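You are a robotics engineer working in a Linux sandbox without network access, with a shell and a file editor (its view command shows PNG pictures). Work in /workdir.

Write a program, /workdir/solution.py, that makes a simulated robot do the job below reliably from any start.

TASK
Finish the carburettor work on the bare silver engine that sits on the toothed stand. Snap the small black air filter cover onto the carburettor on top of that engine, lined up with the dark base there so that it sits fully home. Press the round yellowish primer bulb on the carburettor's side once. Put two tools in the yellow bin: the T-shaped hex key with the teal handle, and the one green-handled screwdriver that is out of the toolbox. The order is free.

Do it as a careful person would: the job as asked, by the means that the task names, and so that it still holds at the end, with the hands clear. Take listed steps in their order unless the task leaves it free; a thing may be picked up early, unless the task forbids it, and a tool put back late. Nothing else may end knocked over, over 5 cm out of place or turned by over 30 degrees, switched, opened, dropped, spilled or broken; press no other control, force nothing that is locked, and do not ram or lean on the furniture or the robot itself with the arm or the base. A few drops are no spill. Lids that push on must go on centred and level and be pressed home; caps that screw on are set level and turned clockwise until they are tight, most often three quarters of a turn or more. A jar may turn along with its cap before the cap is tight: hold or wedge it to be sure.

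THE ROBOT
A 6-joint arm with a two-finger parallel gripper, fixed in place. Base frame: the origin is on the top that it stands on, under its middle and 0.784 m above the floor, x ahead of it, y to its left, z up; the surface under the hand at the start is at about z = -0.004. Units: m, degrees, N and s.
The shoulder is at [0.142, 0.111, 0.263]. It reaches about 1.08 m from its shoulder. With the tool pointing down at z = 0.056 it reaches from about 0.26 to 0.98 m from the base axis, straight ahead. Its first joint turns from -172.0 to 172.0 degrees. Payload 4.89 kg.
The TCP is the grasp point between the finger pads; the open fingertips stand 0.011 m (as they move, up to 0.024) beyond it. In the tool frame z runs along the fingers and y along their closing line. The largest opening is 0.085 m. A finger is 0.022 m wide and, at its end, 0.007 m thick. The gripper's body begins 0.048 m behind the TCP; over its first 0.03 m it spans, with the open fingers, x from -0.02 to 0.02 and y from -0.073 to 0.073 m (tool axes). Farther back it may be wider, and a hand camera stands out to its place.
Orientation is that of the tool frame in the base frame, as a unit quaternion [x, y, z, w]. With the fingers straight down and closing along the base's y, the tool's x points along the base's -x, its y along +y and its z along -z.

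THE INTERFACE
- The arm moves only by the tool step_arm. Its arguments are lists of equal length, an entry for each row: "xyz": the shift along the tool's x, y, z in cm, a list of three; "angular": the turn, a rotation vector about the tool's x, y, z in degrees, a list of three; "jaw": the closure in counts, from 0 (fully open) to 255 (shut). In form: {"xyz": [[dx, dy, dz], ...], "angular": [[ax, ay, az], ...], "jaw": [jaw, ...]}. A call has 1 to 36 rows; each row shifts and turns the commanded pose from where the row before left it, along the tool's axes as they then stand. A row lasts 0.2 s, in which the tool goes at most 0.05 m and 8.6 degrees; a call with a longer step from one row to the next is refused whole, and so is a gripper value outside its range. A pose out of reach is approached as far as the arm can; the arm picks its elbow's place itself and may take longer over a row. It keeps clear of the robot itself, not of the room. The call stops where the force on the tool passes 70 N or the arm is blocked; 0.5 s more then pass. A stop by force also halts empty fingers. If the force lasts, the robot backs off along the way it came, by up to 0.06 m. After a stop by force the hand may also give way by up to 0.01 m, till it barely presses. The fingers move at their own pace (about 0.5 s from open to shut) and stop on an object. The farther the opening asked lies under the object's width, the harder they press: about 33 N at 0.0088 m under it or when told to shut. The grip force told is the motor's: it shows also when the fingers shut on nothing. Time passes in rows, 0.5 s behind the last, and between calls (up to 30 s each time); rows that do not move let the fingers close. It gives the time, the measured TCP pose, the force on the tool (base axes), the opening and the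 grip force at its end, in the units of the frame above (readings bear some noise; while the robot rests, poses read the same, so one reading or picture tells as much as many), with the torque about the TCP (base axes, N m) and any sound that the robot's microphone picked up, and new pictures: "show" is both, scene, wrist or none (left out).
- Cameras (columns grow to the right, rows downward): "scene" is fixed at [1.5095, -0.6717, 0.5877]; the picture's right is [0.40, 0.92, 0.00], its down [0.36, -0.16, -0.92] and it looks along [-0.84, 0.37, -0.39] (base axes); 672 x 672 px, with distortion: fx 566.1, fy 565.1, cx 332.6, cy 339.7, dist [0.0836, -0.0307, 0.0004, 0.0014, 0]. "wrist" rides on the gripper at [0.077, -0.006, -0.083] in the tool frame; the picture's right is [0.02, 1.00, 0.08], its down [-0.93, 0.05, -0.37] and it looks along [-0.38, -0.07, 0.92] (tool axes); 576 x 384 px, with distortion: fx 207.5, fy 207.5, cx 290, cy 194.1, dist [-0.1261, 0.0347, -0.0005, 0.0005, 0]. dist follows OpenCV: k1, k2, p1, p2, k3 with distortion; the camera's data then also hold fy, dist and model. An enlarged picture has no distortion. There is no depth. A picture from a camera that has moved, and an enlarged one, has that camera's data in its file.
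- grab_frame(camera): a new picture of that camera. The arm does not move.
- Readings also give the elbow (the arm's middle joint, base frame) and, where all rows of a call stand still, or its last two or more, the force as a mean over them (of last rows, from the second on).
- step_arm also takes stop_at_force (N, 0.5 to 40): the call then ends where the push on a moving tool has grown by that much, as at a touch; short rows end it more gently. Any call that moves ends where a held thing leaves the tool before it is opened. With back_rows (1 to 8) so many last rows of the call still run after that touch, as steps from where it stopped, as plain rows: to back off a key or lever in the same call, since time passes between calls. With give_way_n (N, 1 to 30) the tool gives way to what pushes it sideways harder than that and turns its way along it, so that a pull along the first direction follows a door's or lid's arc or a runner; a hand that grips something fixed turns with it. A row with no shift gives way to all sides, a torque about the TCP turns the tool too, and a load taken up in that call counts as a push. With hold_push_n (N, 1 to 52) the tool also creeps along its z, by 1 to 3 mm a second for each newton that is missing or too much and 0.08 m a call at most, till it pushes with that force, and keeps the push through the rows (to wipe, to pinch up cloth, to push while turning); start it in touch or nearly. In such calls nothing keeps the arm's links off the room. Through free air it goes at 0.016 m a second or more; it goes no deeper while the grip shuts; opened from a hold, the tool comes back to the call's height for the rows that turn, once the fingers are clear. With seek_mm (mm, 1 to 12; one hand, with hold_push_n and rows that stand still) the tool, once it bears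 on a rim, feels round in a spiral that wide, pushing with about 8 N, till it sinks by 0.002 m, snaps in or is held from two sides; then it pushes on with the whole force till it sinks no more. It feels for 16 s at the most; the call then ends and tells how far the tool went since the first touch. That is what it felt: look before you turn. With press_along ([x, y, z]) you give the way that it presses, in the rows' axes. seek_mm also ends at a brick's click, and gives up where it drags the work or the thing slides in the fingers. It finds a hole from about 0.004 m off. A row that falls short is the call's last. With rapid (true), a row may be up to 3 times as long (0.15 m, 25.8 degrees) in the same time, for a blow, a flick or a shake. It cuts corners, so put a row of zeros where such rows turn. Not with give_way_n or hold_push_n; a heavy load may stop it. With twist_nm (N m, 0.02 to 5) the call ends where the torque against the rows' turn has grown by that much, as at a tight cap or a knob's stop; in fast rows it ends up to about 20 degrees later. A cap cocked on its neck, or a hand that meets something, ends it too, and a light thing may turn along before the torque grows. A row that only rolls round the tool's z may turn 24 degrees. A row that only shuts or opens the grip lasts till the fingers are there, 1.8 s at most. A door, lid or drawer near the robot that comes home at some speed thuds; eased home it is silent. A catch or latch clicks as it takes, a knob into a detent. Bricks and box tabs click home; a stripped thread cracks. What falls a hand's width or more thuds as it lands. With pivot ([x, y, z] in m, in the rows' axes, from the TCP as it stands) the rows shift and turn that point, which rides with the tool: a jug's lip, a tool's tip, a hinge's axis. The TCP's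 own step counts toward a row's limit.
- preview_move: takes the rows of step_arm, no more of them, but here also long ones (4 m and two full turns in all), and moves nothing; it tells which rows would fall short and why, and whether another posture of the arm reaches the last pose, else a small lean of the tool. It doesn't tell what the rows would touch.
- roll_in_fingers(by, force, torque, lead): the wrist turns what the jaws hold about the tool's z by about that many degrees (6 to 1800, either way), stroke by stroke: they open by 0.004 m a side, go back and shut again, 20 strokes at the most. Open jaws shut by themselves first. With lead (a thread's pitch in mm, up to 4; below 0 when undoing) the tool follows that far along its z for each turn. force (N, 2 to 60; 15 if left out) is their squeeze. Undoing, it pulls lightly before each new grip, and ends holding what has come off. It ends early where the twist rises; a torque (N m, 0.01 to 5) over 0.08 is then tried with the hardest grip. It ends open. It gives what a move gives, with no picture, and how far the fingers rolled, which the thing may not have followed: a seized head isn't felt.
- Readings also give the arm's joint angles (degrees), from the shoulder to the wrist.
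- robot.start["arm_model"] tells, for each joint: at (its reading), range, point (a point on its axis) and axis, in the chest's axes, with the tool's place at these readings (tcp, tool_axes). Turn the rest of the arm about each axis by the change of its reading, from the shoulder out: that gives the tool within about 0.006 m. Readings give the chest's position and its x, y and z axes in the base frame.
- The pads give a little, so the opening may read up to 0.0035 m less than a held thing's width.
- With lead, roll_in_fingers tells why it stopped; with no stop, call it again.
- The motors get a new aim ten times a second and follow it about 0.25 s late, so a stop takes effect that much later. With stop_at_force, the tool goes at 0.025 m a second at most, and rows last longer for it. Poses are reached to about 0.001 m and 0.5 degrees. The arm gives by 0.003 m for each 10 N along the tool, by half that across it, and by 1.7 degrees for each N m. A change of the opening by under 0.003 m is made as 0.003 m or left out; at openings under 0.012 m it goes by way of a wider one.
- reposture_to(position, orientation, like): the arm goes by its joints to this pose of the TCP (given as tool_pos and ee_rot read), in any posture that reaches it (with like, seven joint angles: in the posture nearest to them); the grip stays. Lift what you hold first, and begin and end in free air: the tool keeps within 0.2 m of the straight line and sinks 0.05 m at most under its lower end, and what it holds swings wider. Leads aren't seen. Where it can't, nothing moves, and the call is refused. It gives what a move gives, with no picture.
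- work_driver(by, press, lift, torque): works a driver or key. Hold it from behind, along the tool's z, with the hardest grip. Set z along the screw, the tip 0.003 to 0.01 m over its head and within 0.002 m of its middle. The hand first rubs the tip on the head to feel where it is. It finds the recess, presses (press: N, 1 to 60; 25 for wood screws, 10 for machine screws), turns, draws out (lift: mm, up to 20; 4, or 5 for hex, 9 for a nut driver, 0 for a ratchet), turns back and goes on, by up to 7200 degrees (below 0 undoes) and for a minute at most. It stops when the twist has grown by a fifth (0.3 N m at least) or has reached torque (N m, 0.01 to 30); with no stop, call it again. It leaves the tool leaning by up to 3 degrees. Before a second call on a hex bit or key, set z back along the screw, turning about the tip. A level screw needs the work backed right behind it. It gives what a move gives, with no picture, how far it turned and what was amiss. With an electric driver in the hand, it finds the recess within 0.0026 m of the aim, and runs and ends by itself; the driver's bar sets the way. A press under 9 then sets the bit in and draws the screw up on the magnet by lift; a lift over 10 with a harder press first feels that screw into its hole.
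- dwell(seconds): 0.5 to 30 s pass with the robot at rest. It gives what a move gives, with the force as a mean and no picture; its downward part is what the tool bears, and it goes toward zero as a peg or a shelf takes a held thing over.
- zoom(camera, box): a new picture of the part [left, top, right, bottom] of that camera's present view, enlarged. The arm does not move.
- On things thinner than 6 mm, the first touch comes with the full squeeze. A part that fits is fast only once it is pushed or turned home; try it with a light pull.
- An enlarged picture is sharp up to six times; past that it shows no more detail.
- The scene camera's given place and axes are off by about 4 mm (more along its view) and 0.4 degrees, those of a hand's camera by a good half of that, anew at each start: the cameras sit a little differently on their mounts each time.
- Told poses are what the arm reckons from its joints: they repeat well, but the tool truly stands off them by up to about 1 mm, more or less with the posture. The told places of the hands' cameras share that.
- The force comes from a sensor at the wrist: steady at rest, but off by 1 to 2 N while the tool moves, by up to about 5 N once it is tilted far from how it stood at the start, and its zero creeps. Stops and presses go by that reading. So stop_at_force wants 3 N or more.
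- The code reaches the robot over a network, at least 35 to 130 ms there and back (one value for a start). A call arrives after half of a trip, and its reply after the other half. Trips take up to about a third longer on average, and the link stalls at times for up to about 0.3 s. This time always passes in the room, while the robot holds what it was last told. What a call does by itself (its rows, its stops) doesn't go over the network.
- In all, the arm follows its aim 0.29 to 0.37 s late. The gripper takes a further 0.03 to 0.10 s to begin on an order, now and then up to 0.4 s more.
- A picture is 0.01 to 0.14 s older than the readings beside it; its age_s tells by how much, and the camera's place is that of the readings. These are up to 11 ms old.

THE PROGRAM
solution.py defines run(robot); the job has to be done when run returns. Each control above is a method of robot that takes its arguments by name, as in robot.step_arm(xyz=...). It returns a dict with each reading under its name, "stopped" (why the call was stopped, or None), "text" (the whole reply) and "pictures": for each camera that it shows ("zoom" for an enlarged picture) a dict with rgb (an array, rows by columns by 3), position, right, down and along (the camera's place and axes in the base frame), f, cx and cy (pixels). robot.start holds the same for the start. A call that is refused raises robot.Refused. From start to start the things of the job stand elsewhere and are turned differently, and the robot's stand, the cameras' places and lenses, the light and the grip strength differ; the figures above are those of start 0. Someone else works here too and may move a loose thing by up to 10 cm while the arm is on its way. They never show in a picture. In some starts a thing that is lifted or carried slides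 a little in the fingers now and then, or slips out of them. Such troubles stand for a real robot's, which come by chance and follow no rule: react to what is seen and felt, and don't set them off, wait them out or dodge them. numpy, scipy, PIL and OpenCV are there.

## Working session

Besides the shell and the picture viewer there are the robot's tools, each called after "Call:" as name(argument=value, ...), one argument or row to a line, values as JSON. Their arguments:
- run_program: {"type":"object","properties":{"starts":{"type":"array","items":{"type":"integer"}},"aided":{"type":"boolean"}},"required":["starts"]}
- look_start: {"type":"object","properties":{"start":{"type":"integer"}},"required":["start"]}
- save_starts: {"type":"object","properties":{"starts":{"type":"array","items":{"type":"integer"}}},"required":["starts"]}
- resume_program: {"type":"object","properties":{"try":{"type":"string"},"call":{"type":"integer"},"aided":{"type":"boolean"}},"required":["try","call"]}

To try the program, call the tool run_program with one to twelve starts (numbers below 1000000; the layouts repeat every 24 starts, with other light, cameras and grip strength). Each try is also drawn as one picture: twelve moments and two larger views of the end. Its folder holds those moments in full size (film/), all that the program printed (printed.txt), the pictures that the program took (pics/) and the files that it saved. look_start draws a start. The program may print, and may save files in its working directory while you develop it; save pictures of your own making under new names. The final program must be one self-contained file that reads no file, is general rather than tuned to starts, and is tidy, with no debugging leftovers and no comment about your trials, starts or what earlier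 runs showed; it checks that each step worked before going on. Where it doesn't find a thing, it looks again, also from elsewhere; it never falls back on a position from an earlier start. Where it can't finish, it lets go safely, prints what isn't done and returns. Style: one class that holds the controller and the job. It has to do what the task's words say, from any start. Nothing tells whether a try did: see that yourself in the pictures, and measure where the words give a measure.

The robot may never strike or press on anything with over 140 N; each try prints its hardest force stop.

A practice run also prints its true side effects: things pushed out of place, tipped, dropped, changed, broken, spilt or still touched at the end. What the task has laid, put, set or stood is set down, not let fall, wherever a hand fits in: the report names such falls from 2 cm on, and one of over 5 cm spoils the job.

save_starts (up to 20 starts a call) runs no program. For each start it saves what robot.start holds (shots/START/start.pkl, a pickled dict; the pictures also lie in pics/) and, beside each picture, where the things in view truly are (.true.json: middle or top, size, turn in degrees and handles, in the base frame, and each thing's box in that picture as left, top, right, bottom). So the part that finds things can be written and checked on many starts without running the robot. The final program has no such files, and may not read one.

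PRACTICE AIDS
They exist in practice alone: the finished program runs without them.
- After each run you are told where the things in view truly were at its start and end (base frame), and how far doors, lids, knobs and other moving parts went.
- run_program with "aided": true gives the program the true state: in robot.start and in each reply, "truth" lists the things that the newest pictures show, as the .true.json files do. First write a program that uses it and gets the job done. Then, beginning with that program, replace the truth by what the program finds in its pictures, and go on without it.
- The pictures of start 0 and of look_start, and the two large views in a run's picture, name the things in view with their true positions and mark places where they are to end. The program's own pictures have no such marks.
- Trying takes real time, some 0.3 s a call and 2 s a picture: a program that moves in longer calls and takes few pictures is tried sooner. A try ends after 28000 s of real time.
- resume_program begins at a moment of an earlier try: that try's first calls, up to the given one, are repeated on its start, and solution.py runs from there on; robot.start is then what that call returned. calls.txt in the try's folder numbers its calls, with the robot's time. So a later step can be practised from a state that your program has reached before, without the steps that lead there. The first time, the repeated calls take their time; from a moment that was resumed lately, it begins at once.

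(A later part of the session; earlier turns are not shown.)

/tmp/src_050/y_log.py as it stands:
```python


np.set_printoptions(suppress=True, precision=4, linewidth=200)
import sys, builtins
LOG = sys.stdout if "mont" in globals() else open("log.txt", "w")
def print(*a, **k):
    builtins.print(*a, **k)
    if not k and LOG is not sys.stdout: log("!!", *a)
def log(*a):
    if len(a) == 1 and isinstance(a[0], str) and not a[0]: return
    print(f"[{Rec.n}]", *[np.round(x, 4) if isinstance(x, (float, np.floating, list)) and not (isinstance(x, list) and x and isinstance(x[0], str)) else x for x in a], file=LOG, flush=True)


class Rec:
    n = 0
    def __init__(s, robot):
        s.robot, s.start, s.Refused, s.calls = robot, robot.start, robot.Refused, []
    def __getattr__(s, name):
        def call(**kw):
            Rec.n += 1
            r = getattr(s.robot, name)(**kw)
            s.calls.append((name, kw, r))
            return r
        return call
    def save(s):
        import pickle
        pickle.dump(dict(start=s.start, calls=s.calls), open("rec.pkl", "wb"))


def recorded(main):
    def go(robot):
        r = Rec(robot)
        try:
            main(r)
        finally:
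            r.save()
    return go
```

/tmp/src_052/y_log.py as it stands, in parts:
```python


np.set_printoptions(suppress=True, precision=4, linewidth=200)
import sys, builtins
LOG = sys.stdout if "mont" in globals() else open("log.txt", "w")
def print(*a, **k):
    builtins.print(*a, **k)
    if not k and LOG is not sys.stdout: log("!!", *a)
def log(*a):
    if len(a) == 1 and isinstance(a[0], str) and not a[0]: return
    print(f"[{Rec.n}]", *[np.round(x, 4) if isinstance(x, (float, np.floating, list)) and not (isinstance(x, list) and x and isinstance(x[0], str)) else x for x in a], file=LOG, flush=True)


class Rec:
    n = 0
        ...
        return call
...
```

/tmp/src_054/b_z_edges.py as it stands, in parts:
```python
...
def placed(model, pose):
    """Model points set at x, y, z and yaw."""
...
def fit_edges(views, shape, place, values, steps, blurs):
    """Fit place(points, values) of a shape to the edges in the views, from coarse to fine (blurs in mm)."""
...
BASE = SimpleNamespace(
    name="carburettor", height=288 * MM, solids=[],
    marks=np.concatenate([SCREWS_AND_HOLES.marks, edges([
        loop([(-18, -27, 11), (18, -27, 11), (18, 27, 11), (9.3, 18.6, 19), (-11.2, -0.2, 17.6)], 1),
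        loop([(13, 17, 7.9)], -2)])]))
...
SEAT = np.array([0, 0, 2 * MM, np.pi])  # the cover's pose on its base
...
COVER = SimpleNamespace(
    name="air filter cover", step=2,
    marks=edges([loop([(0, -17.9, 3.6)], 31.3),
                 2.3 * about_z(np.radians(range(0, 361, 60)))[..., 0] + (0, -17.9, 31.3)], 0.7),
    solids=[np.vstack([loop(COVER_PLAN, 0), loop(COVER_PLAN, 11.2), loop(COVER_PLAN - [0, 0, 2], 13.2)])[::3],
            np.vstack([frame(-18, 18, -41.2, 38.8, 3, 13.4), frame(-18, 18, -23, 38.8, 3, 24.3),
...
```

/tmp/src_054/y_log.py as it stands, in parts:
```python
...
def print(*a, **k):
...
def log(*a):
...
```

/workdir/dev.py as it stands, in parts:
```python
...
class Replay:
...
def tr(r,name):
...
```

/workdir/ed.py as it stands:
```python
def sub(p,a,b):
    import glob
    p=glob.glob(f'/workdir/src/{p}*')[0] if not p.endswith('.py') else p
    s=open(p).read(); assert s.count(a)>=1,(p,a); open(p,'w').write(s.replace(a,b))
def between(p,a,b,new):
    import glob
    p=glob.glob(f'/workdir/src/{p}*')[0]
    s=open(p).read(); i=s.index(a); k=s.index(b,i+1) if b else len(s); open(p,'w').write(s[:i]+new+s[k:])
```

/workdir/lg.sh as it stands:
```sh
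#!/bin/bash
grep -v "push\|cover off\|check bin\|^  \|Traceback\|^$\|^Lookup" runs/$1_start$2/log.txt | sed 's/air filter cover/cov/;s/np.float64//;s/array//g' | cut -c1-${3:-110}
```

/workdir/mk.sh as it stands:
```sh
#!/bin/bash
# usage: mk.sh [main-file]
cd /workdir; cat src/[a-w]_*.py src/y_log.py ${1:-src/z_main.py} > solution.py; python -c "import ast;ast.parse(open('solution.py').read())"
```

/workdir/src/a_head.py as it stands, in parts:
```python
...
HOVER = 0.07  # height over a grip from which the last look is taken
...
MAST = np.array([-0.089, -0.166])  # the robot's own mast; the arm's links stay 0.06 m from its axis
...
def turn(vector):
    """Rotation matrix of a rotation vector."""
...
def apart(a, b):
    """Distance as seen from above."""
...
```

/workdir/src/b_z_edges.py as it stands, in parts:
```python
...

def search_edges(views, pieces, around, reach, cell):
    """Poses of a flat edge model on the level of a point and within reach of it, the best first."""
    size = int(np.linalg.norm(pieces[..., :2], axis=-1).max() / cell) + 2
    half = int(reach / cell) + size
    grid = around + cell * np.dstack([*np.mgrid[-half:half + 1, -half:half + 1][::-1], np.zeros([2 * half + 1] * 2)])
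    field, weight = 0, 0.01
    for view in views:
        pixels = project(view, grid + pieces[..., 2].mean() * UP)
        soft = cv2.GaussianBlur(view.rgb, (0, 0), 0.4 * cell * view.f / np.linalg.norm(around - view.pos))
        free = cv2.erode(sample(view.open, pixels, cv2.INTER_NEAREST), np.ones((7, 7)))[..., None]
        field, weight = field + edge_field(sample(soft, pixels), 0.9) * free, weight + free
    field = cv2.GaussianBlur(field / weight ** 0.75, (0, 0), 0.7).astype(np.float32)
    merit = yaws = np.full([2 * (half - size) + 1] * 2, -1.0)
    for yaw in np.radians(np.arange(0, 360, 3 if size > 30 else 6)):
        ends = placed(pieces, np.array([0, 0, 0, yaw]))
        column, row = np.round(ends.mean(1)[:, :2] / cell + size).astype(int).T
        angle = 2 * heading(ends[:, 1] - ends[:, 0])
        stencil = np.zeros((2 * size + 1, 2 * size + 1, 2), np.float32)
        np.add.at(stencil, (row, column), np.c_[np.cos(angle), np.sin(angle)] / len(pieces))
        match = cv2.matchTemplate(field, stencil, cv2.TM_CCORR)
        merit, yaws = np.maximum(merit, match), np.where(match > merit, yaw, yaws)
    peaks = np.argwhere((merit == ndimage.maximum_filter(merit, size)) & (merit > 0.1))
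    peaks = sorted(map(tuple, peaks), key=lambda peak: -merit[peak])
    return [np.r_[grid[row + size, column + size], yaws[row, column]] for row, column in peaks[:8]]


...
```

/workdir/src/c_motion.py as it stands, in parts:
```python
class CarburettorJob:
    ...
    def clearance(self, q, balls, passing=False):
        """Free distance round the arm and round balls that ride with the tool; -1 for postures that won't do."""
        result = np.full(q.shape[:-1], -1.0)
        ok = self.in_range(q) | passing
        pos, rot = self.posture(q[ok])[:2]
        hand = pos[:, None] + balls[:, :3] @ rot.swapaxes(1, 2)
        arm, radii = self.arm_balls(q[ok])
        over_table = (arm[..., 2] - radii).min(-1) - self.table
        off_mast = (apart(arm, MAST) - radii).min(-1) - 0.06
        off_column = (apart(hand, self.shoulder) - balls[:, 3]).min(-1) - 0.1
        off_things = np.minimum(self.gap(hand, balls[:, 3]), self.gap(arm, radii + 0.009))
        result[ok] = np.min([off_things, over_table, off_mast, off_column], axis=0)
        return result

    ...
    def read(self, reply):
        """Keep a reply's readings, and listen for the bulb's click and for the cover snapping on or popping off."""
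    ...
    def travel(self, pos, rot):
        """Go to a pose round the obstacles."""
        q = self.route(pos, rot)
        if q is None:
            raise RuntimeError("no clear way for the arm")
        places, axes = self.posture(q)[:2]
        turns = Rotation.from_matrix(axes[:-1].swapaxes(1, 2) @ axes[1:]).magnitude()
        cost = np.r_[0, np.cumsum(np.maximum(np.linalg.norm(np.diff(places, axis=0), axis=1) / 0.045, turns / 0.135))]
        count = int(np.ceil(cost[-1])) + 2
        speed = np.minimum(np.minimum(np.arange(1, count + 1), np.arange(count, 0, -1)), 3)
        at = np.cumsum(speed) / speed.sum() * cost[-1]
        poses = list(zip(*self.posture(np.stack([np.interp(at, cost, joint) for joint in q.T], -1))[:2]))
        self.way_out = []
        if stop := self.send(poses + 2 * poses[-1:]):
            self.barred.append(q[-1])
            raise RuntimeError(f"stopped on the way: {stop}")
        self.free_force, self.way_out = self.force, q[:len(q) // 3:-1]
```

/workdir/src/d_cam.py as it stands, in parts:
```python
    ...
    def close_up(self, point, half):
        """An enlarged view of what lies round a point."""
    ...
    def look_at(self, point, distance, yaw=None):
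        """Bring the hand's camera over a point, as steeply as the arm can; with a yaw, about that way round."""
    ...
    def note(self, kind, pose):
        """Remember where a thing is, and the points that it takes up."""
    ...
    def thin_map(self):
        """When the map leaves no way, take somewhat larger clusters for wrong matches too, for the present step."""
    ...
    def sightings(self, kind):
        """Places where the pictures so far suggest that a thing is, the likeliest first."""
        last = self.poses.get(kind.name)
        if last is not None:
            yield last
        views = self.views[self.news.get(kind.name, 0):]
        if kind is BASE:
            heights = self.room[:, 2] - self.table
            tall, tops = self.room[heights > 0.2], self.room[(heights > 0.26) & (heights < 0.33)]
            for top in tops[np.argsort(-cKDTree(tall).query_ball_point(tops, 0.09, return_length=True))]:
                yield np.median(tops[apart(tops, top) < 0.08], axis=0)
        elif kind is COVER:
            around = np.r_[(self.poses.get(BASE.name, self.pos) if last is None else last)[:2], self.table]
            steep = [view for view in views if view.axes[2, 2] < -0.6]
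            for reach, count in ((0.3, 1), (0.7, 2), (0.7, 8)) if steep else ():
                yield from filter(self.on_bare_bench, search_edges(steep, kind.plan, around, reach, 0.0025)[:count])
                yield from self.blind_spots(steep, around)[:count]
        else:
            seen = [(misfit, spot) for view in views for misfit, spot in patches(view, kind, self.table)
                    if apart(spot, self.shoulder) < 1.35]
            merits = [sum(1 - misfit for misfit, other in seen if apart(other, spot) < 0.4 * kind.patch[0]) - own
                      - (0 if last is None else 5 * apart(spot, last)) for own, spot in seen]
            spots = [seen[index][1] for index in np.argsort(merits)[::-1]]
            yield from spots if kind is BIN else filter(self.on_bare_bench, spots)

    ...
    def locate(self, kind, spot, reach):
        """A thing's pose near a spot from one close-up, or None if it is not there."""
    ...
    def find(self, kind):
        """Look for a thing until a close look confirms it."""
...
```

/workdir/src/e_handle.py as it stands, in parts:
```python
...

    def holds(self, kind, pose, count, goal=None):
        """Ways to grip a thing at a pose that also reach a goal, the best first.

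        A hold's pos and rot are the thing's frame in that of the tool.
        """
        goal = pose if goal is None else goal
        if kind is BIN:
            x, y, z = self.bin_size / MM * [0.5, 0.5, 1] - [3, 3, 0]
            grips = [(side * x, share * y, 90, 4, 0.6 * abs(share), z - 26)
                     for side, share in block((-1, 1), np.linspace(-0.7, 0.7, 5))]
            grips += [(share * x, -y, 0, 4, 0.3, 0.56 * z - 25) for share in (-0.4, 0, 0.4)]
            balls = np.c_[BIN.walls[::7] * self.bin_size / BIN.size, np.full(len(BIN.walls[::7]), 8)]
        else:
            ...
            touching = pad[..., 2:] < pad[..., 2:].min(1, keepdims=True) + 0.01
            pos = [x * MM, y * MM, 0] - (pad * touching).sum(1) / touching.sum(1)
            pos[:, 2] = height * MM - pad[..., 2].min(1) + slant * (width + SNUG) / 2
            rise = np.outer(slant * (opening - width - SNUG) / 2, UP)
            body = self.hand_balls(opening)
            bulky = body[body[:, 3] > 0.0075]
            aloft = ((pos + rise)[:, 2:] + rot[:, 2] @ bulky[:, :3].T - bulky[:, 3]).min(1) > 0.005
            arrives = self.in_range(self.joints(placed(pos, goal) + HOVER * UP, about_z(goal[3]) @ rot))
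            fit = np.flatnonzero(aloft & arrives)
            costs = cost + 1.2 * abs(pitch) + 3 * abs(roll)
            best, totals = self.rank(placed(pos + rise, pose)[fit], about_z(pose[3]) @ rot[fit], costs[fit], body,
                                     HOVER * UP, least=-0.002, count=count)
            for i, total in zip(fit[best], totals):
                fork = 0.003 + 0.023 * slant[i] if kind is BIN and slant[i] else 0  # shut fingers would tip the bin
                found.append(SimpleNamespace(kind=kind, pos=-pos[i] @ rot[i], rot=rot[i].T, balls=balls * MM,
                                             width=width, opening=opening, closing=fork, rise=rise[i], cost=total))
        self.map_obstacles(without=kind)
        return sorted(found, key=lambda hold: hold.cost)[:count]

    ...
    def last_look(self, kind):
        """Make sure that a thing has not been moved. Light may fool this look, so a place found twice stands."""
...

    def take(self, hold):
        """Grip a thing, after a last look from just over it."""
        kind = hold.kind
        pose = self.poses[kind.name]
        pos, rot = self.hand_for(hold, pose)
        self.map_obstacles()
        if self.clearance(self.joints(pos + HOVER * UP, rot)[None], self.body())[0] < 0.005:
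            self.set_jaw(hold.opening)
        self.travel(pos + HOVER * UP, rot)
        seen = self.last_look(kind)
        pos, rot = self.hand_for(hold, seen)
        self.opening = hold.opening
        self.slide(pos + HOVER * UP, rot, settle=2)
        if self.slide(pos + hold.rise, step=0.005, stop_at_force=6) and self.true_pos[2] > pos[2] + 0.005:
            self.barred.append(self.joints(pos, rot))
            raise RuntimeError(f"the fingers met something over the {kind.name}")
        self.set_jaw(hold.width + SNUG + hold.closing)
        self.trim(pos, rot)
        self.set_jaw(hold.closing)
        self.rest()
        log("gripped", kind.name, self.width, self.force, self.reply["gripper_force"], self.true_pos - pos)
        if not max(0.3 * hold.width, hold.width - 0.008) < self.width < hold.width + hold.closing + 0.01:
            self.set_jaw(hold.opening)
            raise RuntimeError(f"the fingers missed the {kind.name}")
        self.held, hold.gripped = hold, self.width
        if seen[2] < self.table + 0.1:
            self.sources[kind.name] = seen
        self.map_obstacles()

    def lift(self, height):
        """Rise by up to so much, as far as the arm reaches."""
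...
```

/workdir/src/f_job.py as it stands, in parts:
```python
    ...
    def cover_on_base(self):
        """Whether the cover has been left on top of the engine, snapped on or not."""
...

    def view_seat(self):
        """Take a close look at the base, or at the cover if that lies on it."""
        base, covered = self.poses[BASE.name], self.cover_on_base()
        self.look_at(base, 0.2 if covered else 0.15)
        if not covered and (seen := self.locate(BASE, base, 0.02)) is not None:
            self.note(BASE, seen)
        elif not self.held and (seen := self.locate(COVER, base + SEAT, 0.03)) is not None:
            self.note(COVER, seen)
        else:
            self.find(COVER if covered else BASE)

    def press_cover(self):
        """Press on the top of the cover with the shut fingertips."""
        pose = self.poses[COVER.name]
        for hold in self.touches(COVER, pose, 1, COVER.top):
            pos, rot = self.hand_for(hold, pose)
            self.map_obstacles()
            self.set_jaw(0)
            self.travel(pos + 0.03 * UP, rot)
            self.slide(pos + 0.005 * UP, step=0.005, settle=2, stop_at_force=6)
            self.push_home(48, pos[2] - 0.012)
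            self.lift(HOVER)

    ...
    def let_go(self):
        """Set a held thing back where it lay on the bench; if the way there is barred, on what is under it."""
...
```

```bash
cd /workdir && python - <<'EOF'
from ed import *
sub('b_z','''def search_edges(views''','''def fit_askew(view, shape, guesses):
    """The pose of a shape that may lean any way, its lean as a turn in its own frame, and its merit."""
    def place(points, v):
        return placed(points @ turn(np.r_[v[4:], 0]).T, v)

    leans = ((0, 0), (0.3, 0), (-0.3, 0), (0, 0.3), (0, -0.3))
    fits = [fit_edges([view], shape, place, np.r_[guess, lean], [1, 1, 2, 20, 60, 60], [2, 1.2, 0.6])
            for guess in guesses for lean in leans]
    values, merit = max(fits, key=lambda fit: fit[1], default=(np.zeros(6), 0))
    return values[:4], turn(np.r_[values[4:], 0]), merit


def search_edges(views''')
sub('e_','''    def holds(self, kind, pose, count, goal=None):
        """Ways to grip a thing at a pose that also reach a goal, the best first.

        A hold's pos and rot are the thing's frame in that of the tool.
        """''','''    def holds(self, kind, pose, count, goal=None, lean=np.eye(3)):
        """Ways to grip a thing at a pose that also reach a goal, the best first.

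        A hold's pos and rot are the pose's frame in that of the tool. If the thing leans, the hand leans with it.
        """''')
sub('e_','''            fit = np.flatnonzero(aloft & arrives)
''','''            fit = np.flatnonzero(aloft & arrives)
            pos, rot = pos @ lean.T, lean @ rot
''')
sub('e_','''    def take(self, hold):
        """Grip a thing, after a last look from just over it."""''','''    def take(self, hold, look=True):
        """Grip a thing, as a rule after a last look from just over it."""''')
sub('e_','''        seen = self.last_look(kind)
        pos, rot''','''        seen = self.last_look(kind) if look else pose
        pos, rot''')
between('f_','''    def view_seat(self):''','''    def press_cover''','''    def rescue_cover(self):
        """If the cover lies askew on top of the engine, lay it back on the bench. Tells whether it lay there."""
        base = self.poses[BASE.name]
        view = self.close_up(base, 0.11)
        pose, lean, merit = fit_askew(view, COVER, search_edges([view], COVER.plan, base[:3], 0.07, 0.0014)[:3])
        log("askew", pose, np.degrees(Rotation.from_matrix(lean).as_rotvec()), merit)
        if merit < 0.9:
            return False
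        self.note(COVER, pose)
        for hold in self.holds(COVER, pose, 1, self.sources[COVER.name], lean):
            hold.opening = 0.085
            self.take(hold, look=False)
            hold.rot = hold.rot @ lean
            self.lift(HOVER)
            self.let_go()
            return True
        self.thin_map()
        raise RuntimeError("no way to grip the cover where it lies on the engine")

    def view_seat(self):
        """Take a close look at the base, or at the cover if that lies on it."""
        base, covered = self.poses[BASE.name], self.cover_on_base()
        fallen = COVER.name in self.sources and COVER.name not in self.known
        if not self.look_at(base, 0.2 if covered or fallen else 0.15):
            raise RuntimeError("no clear way to look at the base")
        if not covered and (seen := self.locate(BASE, base, 0.02)) is not None:
            self.note(BASE, seen)
            if fallen:
                self.rescue_cover()
        elif self.held or COVER.name not in self.sources:
            self.find(BASE)
        elif (seen := self.locate(COVER, base + SEAT, 0.03)) is not None and apart(seen, base) < 0.012:
            self.note(COVER, seen)
        elif not self.rescue_cover():
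            self.find(COVER if covered else BASE)

''')
sub('d_','''            heights = self.room[:, 2] - self.table
''','''            heights = (self.room[:, 2] - self.table) * (apart(self.room, self.shoulder) > 0.3)
''')
sub('c_','''        off_mast = (apart(arm, MAST) - radii).min(-1) - 0.06
''','''        off_mast = np.hstack([apart(arm, MAST) - radii, apart(hand, MAST) - balls[:, 3]]).min(-1) - 0.06
''')
sub('c_','''            self.barred.append(q[-1])
            raise''','''            self.barred.append(q[-1])
            self.way_out = q[:np.argmin(np.linalg.norm(places - self.pos, axis=1))][-5::-1]
            raise''')
EOF
cat x2.py x3.py x4.py | head -70; sed -n 176,181p runs/061_start330/calls.txt
```

```text
@recorded
def run(robot):
    j = CarburettorJob(robot)
    SEAT[3] = 0
    j.attempt(j.get_bearings)
    for i in range(4):
        try: j.fit_cover(); break
        except RuntimeError as e:
            print(e); j.back_off()
            if "not snapped" in str(e): break
    print(j.snapped); j.back_off()
    j.picture()
@recorded
def run(robot):
    j = CarburettorJob(robot)
    rng = np.random.default_rng(int(abs(robot.start["pictures"]["scene"]["position"][0]) * 1e6))
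    pick, push, n = j.pick_up, j.push_home, [0, 0]
    def pick_up(kind, goal):
        pos, rot = pick(kind, goal); n[0] += 1
        off = rng.uniform(4, 11) * MM * about_z(rng.uniform(0, 7))[:, 0] * (n[0] == 1)
        log("forced", off)
        return pos + off, about_z(rng.uniform(-0.1, 0.1) * (n[0] == 1)) @ rot
    def push_home(most, lowest):
        n[1] += 1
        push(4 if n[1] == 2 else most, lowest)
    j.pick_up, j.push_home = pick_up, push_home
    j.attempt(j.get_bearings); print(j.attempt(j.fit_cover)); j.back_off()
    j.picture()
@recorded
def run(robot):
    import pickle
    j = CarburettorJob.__new__(CarburettorJob); j.robot = robot
    j.__dict__.update(pickle.load(open("/workdir/state.pkl", "rb")))
    j.attempt(j.fit_cover); j.back_off(); j.picture()
176 434.8 s step_arm
177 436.3 s step_arm
178 443.0 s step_arm
179 444.1 s step_arm
180 446.6 s step_arm
181 450.4 s step_arm
```

```bash
cd /workdir && cp /tmp/j330_179_061.pkl state.pkl && ./mk.sh x4.py
```

```text
(no output)
```

Call:
resume_program(
  try="061_start330",
  call=179,
  aided=true,
)

```text
start 330: the program ran to its end; ended at 872 s after 249 calls; force stops 0; side effects: none; picture: runs/062_start330/film.png
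truly, at the start (base frame, m): carburettor middle [0.35, -0.81, 0.262], turned -130.0 degrees; primer bulb middle [0.334, -0.849, 0.258], slid to -0.0 (shut 0.0, open 0.006); four millimetre tee hex key middle [0.033, -1.108, 0.001], turned -108.0 degrees; parts bin middle [0.1, -0.329, 0.05], turned 83.0 degrees; short green screwdriver middle [0.145, -0.731, 0.001], turned -143.0 degrees; choke lever middle [0.324, -0.784, 0.271], turned to 0.0 degrees (shut 0.0, open 40.0); stop switch wire middle [0.433, -0.753, 0.204]; left carburettor screw middle [0.35, -0.811, 0.258], turned -130.0 degrees
truly, at the end (base frame, m): carburettor middle [0.348, -0.818, 0.262], turned -128.0 degrees; primer bulb middle [0.333, -0.858, 0.258], slid to -0.0 (shut 0.0, open 0.006); parts bin middle [0.1, -0.329, 0.05], turned 83.0 degrees; air filter cover middle [0.348, -0.812, 0.296], turned 53.0 degrees; choke lever middle [0.321, -0.793, 0.271], turned to 0.3 degrees (shut 0.0, open 40.0); intake block middle [0.352, -0.832, 0.233], turned -127.0 degrees; stop switch wire middle [0.428, -0.757, 0.204]; starter cup middle [0.328, -0.802, 0.194], turned to -0.0 degrees (shut 0.0, open 360.0); bare engine middle [0.342, -0.81, 0.197], turned -127.0 degrees; sprocket engine stand middle [0.345, -0.819, 0.062], turned -95.0 degrees
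truly, parts that move: primer bulb slides from 0 (shut) to 6 (open) mm: -0 at the start, -0 to 6 on the way, -0 at the end; choke lever turns from 0 (shut) to 40 (open) degrees: 0 at the start, 0 to 0.3 on the way, 0.3 at the end; starter cup turns from 0 (shut) to 360 (open) degrees: 0 at the start, 0 to 0 on the way, -0 at the end; red pliers handle turns from 0 (shut) to 32 (open) degrees: 0 at the start, 0 to 0 on the way, 0 at the end; throttle lever turns from 0 (shut) to 60 (open) degrees: -0 at the start, -0 to -0 on the way, -0 at the end
Trying again: the cover has not snapped on.
```

```bash
cd /workdir && cut -c1-170 runs/062_start330/log.txt | sed 's/np.float64//;s/array//g' | head -90; cat > /tmp/t.py <<'EOF'
exec(open('dev.py').read())
R=Replay(330,'062'); last=None
for n,(a,k,r) in enumerate(R.calls[:60]):
    c=tr(r,'carburettor'); v=tr(r,'air filter cover')
    print(n+1,a[:4],r.get('tool_pos'),r.get('contact_force'),r.get('width'),c and (c['centre'],c['yaw']),v and (v['centre'],v['yaw'],v['tilt']))
EOF
python /tmp/t.py | head -32
```

```text
[3] base [ 0.3419 -0.8075  0.2871  4.4188] 0.5397
[4] air filter cover [ 0.3628 -0.7788  0.2831  0.9656] [0.4228]
[5] askew [ 0.3577 -0.7845  0.274   1.1267] [ 8.3614 46.5284  0.    ] 1.0829
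[14] gripped air filter cover 0.0592 [-0.18  8.18  6.03] 30.9 [-0.0001  0.0001  0.0016]
[19] put down air filter cover [-0.0013  0.0005  0.0191] [-1.06  0.21  7.14]
[22] cover off [1408.1435 -130.8889 1000.    ] 48.2127
[28] air filter cover [ 0.5063 -0.6612 -0.007   4.636 ] 1.1796 1.0898
[28] plan air filter cover 0.258 ((0.2580127258128427), ([-0.    ,  0.008 ,  0.0193]), ([ 0., -0., -1.]))
[30] air filter cover [ 0.5041 -0.6615 -0.007   4.6523] 1.0074 0.8776
[38] gripped air filter cover 0.062 [ 0.33 -0.11  0.94] 35.7 [-0.0005  0.      0.0006]
[44] push 5.8343 [ 0.51  0.11 -0.1 ] False
[45] push 5.3343 [0.72 0.37 3.47] False
[46] push 4.4343 [-0.04  0.38  6.91] False
[47] push 4.2343 [-0.17  0.16 11.21] False
[48] push 4.2343 [-0.59  2.54 14.85] False
[49] push 4.1343 [ 0.08  0.79 19.68] False
[50] push 4.0343 [-0.48  2.77 23.5 ] False
[51] push 3.9343 [-0.67  3.28 28.5 ] False
[57] air filter cover [ 0.3454 -0.8025  0.2831  0.8026] [1.3278 1.3283]
[57] cover off [-2.5227  4.4546  0.    ] -4.3193
[57] plan air filter cover 0.1383 ((0.13833805926507284), ([0.    , 0.0092, 0.0204]), ([-0.    , -0.1045, -0.9945]))
[60] air filter cover [ 0.346  -0.8025  0.2831  0.8017] [1.432  1.4318]
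[68] gripped air filter cover 0.0616 [-0.3   0.27  0.56] 35.4 [ 0.0007 -0.0005  0.0001]
[72] push 5.485 [-0.48  0.51 -0.12] False
[73] push 2.485 [-0.21  0.23 -0.06] False
[74] push 0.285 [-0.02  0.09 -0.06] False
[75] push -0.015 [-0.34  0.84  3.06] False
[76] push -0.115 [-0.51  1.75  7.11] False
[77] push -0.215 [-0.45  2.31 12.37] False
[78] push -0.215 [-1.17  5.05 15.79] False
[79] push -0.315 [-0.45  3.68 20.99] False
[80] push -0.415 [-0.25  3.56 24.43] False
[81] push -0.515 [-0.34  4.04 29.38] False
[87] air filter cover [ 0.3595 -0.7916  0.2831  0.9191] [0.3297 0.4264]
[88] askew [ 0.3533 -0.8     0.2774  0.9384] [ 2.9592 25.9979  0.    ] 1.2511
[97] gripped air filter cover 0.062 [-0.41  1.67  0.37] 35.8 [0.0003 0.0006 0.001 ]
[104] put down air filter cover [-0.0006 -0.0005  0.0023] [-1.16  2.13  6.75]
[107] cover off [1408.1435 -130.8889 1000.    ] 48.2127
[113] air filter cover [ 0.5039 -0.6613 -0.007   4.6773] 1.1065 0.8952
[113] plan air filter cover 0.0522 ((0.05223689129605178), ([-0.    ,  0.008 ,  0.0193]), ([ 0., -0., -1.]))
[115] air filter cover [ 0.502  -0.662  -0.007   4.6794] 1.0089 0.8719
[123] gripped air filter cover 0.0624 [0.13 0.11 0.36] 36.2 [ 0.      0.     -0.0002]
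[129] push 5.0343 [-0.33 -0.09  0.1 ] False
[130] push 3.0343 [-0.42 -0.18  0.15] False
[131] push 0.9343 [-0.32 -0.07 -0.31] False
[132] push -2.1657 [ 0.15 -0.08  0.62] False
[133] push -2.4657 [0.21 0.31 4.05] False
[134] push -2.6657 [-0.12  0.73  9.3 ] False
[135] push -2.5657 [ 0.43  0.19 13.2 ] False
[136] push -2.6657 [ 0.6   0.12 16.87] False
[137] push -2.7657 [ 0.64  0.73 21.9 ] False
[138] push -2.7657 [-1.07  0.63 25.1 ] False
[144] air filter cover [ 0.3485 -0.8036  0.2831  0.8462] [1.2536 1.2538]
[144] cover off [-1.4202  1.4028  0.    ] -1.8265
[149] push 8.8015 [ 0.25 -0.37  0.46] False
[150] push 6.1015 [ 0.14 -0.53  0.4 ] False
[151] push 5.9015 [ 0.08 -0.12  3.52] False
[152] push 5.8015 [0.08 0.29 7.23] False
[153] push 5.6015 [-0.11  0.74 12.15] False
[154] push 5.6015 [-1.23  1.68 15.67] False
[155] push 5.5015 [-0.15  1.38 18.77] False
[156] push 5.5015 [-0.02  3.51 23.79] False
[157] push 5.4015 [ 0.04  4.24 27.33] False
[158] push 5.4015 [ 0.06  4.78 30.5 ] False
[159] push 5.3015 [ 0.05  5.62 35.31] False
[160] push 5.2015 [ 0.11  6.16 38.6 ] False
[165] air filter cover [ 0.3503 -0.8042  0.2831  7.134 ] [1.2075 1.2073]
[165] cover off [-0.7499 -0.3969  0.    ] -1.5624
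[165] plan air filter cover 0.1334 ((0.13341677882549888), ([-0.    ,  0.0092,  0.0204]), ([ 0.    , -0.1045, -0.9945]))
[167] air filter cover [ 0.3496 -0.8037  0.2831  7.1387] [1.0502 1.05  ]
[175] gripped air filter cover 0.0612 [ 0.26 -0.19  0.62] 36.0 [ 0.0001 -0.0007  0.0005]
[180] push 5.485 [ 0.19 -0.41  0.12] False
[181] push 2.785 [-0.3  -0.08 -0.07] False
[182] push 0.585 [-0.18 -0.19  0.04] False
[183] push 0.485 [-0.26  0.51  3.36] False
[184] push 0.385 [-0.56  1.38  8.48] False
[185] push 0.285 [-0.39  1.44 11.82] False
[186] push 0.185 [-0.39  2.06 16.63] False
[187] push 0.085 [-0.4   2.53 20.25] False
[188] push 0.085 [-0.37  3.38 25.17] False
[194] air filter cover [ 0.35   -0.804   0.2831  0.8706] [1.2314 1.2318]
[194] plan air filter cover 0.1331 ((0.13307117941471544), ([-0.    ,  0.0092,  0.0204]), ([ 0.    , -0.1045, -0.9945]))
[196] air filter cover [ 0.3497 -0.8028  0.2831  0.8722] [1.0825 1.0828]
[204] gripped air filter cover 0.0616 [0.35 0.02 0.71] 35.2 [ 0.0004 -0.0003  0.0004]
[207] put down air filter cover [-0.0023  0.0007  0.0094] [-1.64  0.72  6.62]
[210] !! Trying again: the cover has not snapped on.
[215] base [ 0.3475 -0.8122  0.2812  4.0817] 1.2777
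[215] cover off [1397.3303 -217.8718 1000.    ] 48.2127
[220] air filter cover [ 0.4991 -0.6605 -0.007   4.7056] 1.0835 0.8752
[220] plan air filter cover 0.0423 ((0.0), ([-0.    ,  0.008 ,  0.0193]), ([ 0., -0., -1.]))
1 step [0.3704, -0.7668, 0.3955] [0.3, -0.3, 0.8] 0.0 ([0.351, -0.81, 0.262], -130.0) ([0.361, -0.781, 0.286], 61.0, 22)
2 step [0.3704, -0.7668, 0.3955] [0.3, -0.2, 0.9] 0.0852 ([0.351, -0.81, 0.262], -130.0) ([0.361, -0.781, 0.286], 61.0, 22)
3 zoom None None None ([0.351, -0.81, 0.262], -130.0) ([0.361, -0.781, 0.286], 61.0, 22)
4 zoom None None None ([0.351, -0.81, 0.262], -130.0) ([0.361, -0.781, 0.286], 61.0, 22)
5 zoom None None None ([0.351, -0.81, 0.262], -130.0) ([0.361, -0.781, 0.286], 61.0, 22)
6 step [0.359, -0.769, 0.3585] [-1.5, 2.3, 0.6] 0.0852 ([0.351, -0.81, 0.262], -130.0) ([0.361, -0.781, 0.286], 61.0, 22)
7 step [0.3589, -0.769, 0.3585] [-1.2, 2.5, 0.7] 0.0852 ([0.351, -0.81, 0.262], -130.0) ([0.361, -0.781, 0.286], 61.0, 22)
8 step [0.3589, -0.7689, 0.2873] [-1.3, 1.8, 0.5] 0.0852 ([0.351, -0.81, 0.262], -130.0) ([0.361, -0.781, 0.286], 61.0, 22)
9 step [0.3591, -0.7682, 0.2887] [0.7, 2.7, 2.5] 0.0657 ([0.349, -0.814, 0.262], -129.0) ([0.361, -0.784, 0.285], 58.0, 22)
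10 step [0.3591, -0.7682, 0.2886] [1.0, 3.0, 2.5] 0.0657 ([0.349, -0.814, 0.262], -129.0) ([0.361, -0.784, 0.285], 58.0, 22)
11 step [0.359, -0.7685, 0.2888] [0.5, 5.2, 3.6] 0.0657 ([0.349, -0.814, 0.262], -129.0) ([0.361, -0.784, 0.285], 58.0, 22)
12 step [0.3593, -0.7689, 0.2887] [-0.5, 7.8, 4.5] 0.066 ([0.349, -0.814, 0.262], -129.0) ([0.361, -0.784, 0.285], 58.0, 22)
13 step [0.3589, -0.769, 0.2897] [-0.3, 8.2, 6.2] 0.0592 ([0.348, -0.816, 0.262], -127.0) ([0.36, -0.785, 0.285], 59.0, 20)
14 step [0.3589, -0.769, 0.2897] [-0.4, 8.1, 5.8] 0.0592 ([0.348, -0.816, 0.262], -127.0) ([0.36, -0.785, 0.285], 59.0, 20)
15 step [0.3577, -0.7704, 0.3565] [-1.4, 1.8, -0.3] 0.0572 ([0.348, -0.816, 0.262], -126.0) ([0.358, -0.787, 0.351], 62.0, 22)
16 step [0.5139, -0.676, 0.0821] [0.0, -0.4, 0.2] 0.0572 ([0.348, -0.816, 0.262], -126.0) ([0.507, -0.668, 0.068], -101.0, 27)
17 step [0.5139, -0.676, 0.0315] [-0.1, -0.4, 1.5] 0.0572 ([0.348, -0.816, 0.262], -126.0) ([0.506, -0.668, 0.018], -101.0, 26)
18 step [0.5139, -0.676, 0.0315] [-0.5, -0.5, 3.6] 0.0572 ([0.348, -0.816, 0.262], -126.0) ([0.506, -0.669, 0.018], -101.0, 26)
19 step [0.5139, -0.6762, 0.0314] [-1.0, 0.2, 7.3] 0.0572 ([0.348, -0.816, 0.262], -126.0) ([0.507, -0.669, 0.018], -101.0, 26)
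20 step [0.514, -0.676, 0.0315] [0.2, -0.2, 1.9] 0.0572 ([0.348, -0.816, 0.262], -126.0) ([0.507, -0.669, 0.018], -101.0, 26)
21 step [0.514, -0.676, 0.0314] [0.0, -0.6, 1.2] 0.0696 ([0.348, -0.816, 0.262], -126.0) ([0.506, -0.662, 0.006], -95.0, 0)
22 step [0.5135, -0.6758, 0.1016] [0.5, -0.1, 0.5] 0.0696 ([0.348, -0.816, 0.262], -126.0) ([0.506, -0.662, 0.006], -95.0, 0)
23 step [0.4853, -0.6756, 0.2052] [0.3, -0.8, 0.8] 0.0696 ([0.348, -0.816, 0.262], -126.0) ([0.506, -0.662, 0.006], -95.0, 0)
24 step [0.4853, -0.6756, 0.2052] [0.3, -0.4, 0.8] 0.0852 ([0.348, -0.816, 0.262], -126.0) ([0.506, -0.662, 0.006], -95.0, 0)
25 grab None None None ([0.348, -0.816, 0.262], -126.0) ([0.506, -0.662, 0.006], -95.0, 0)
26 step [0.4874, -0.7203, 0.2052] [0.0, -0.3, 0.5] 0.0852 ([0.348, -0.816, 0.262], -126.0) ([0.506, -0.662, 0.006], -95.0, 0)
27 grab None None None ([0.348, -0.816, 0.262], -126.0) ([0.506, -0.662, 0.006], -95.0, 0)
28 zoom None None None ([0.348, -0.816, 0.262], -126.0) ([0.506, -0.662, 0.006], -95.0, 0)
29 step [0.5145, -0.6616, 0.0823] [-0.1, -0.3, 1.0] 0.0852 ([0.348, -0.816, 0.262], -126.0) ([0.506, -0.662, 0.006], -95.0, 0)
30 zoom None None None ([0.348, -0.816, 0.262], -126.0) ([0.506, -0.662, 0.006], -95.0, 0)
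31 step [0.5122, -0.6611, 0.0823] [0.4, -0.4, 0.7] 0.0744 ([0.348, -0.816, 0.262], -126.0) ([0.506, -0.662, 0.006], -95.0, 0)
32 step [0.5125, -0.6617, 0.0117] [0.2, -0.5, 1.2] 0.0744 ([0.348, -0.816, 0.262], -126.0) ([0.506, -0.662, 0.006], -95.0, 0)
```

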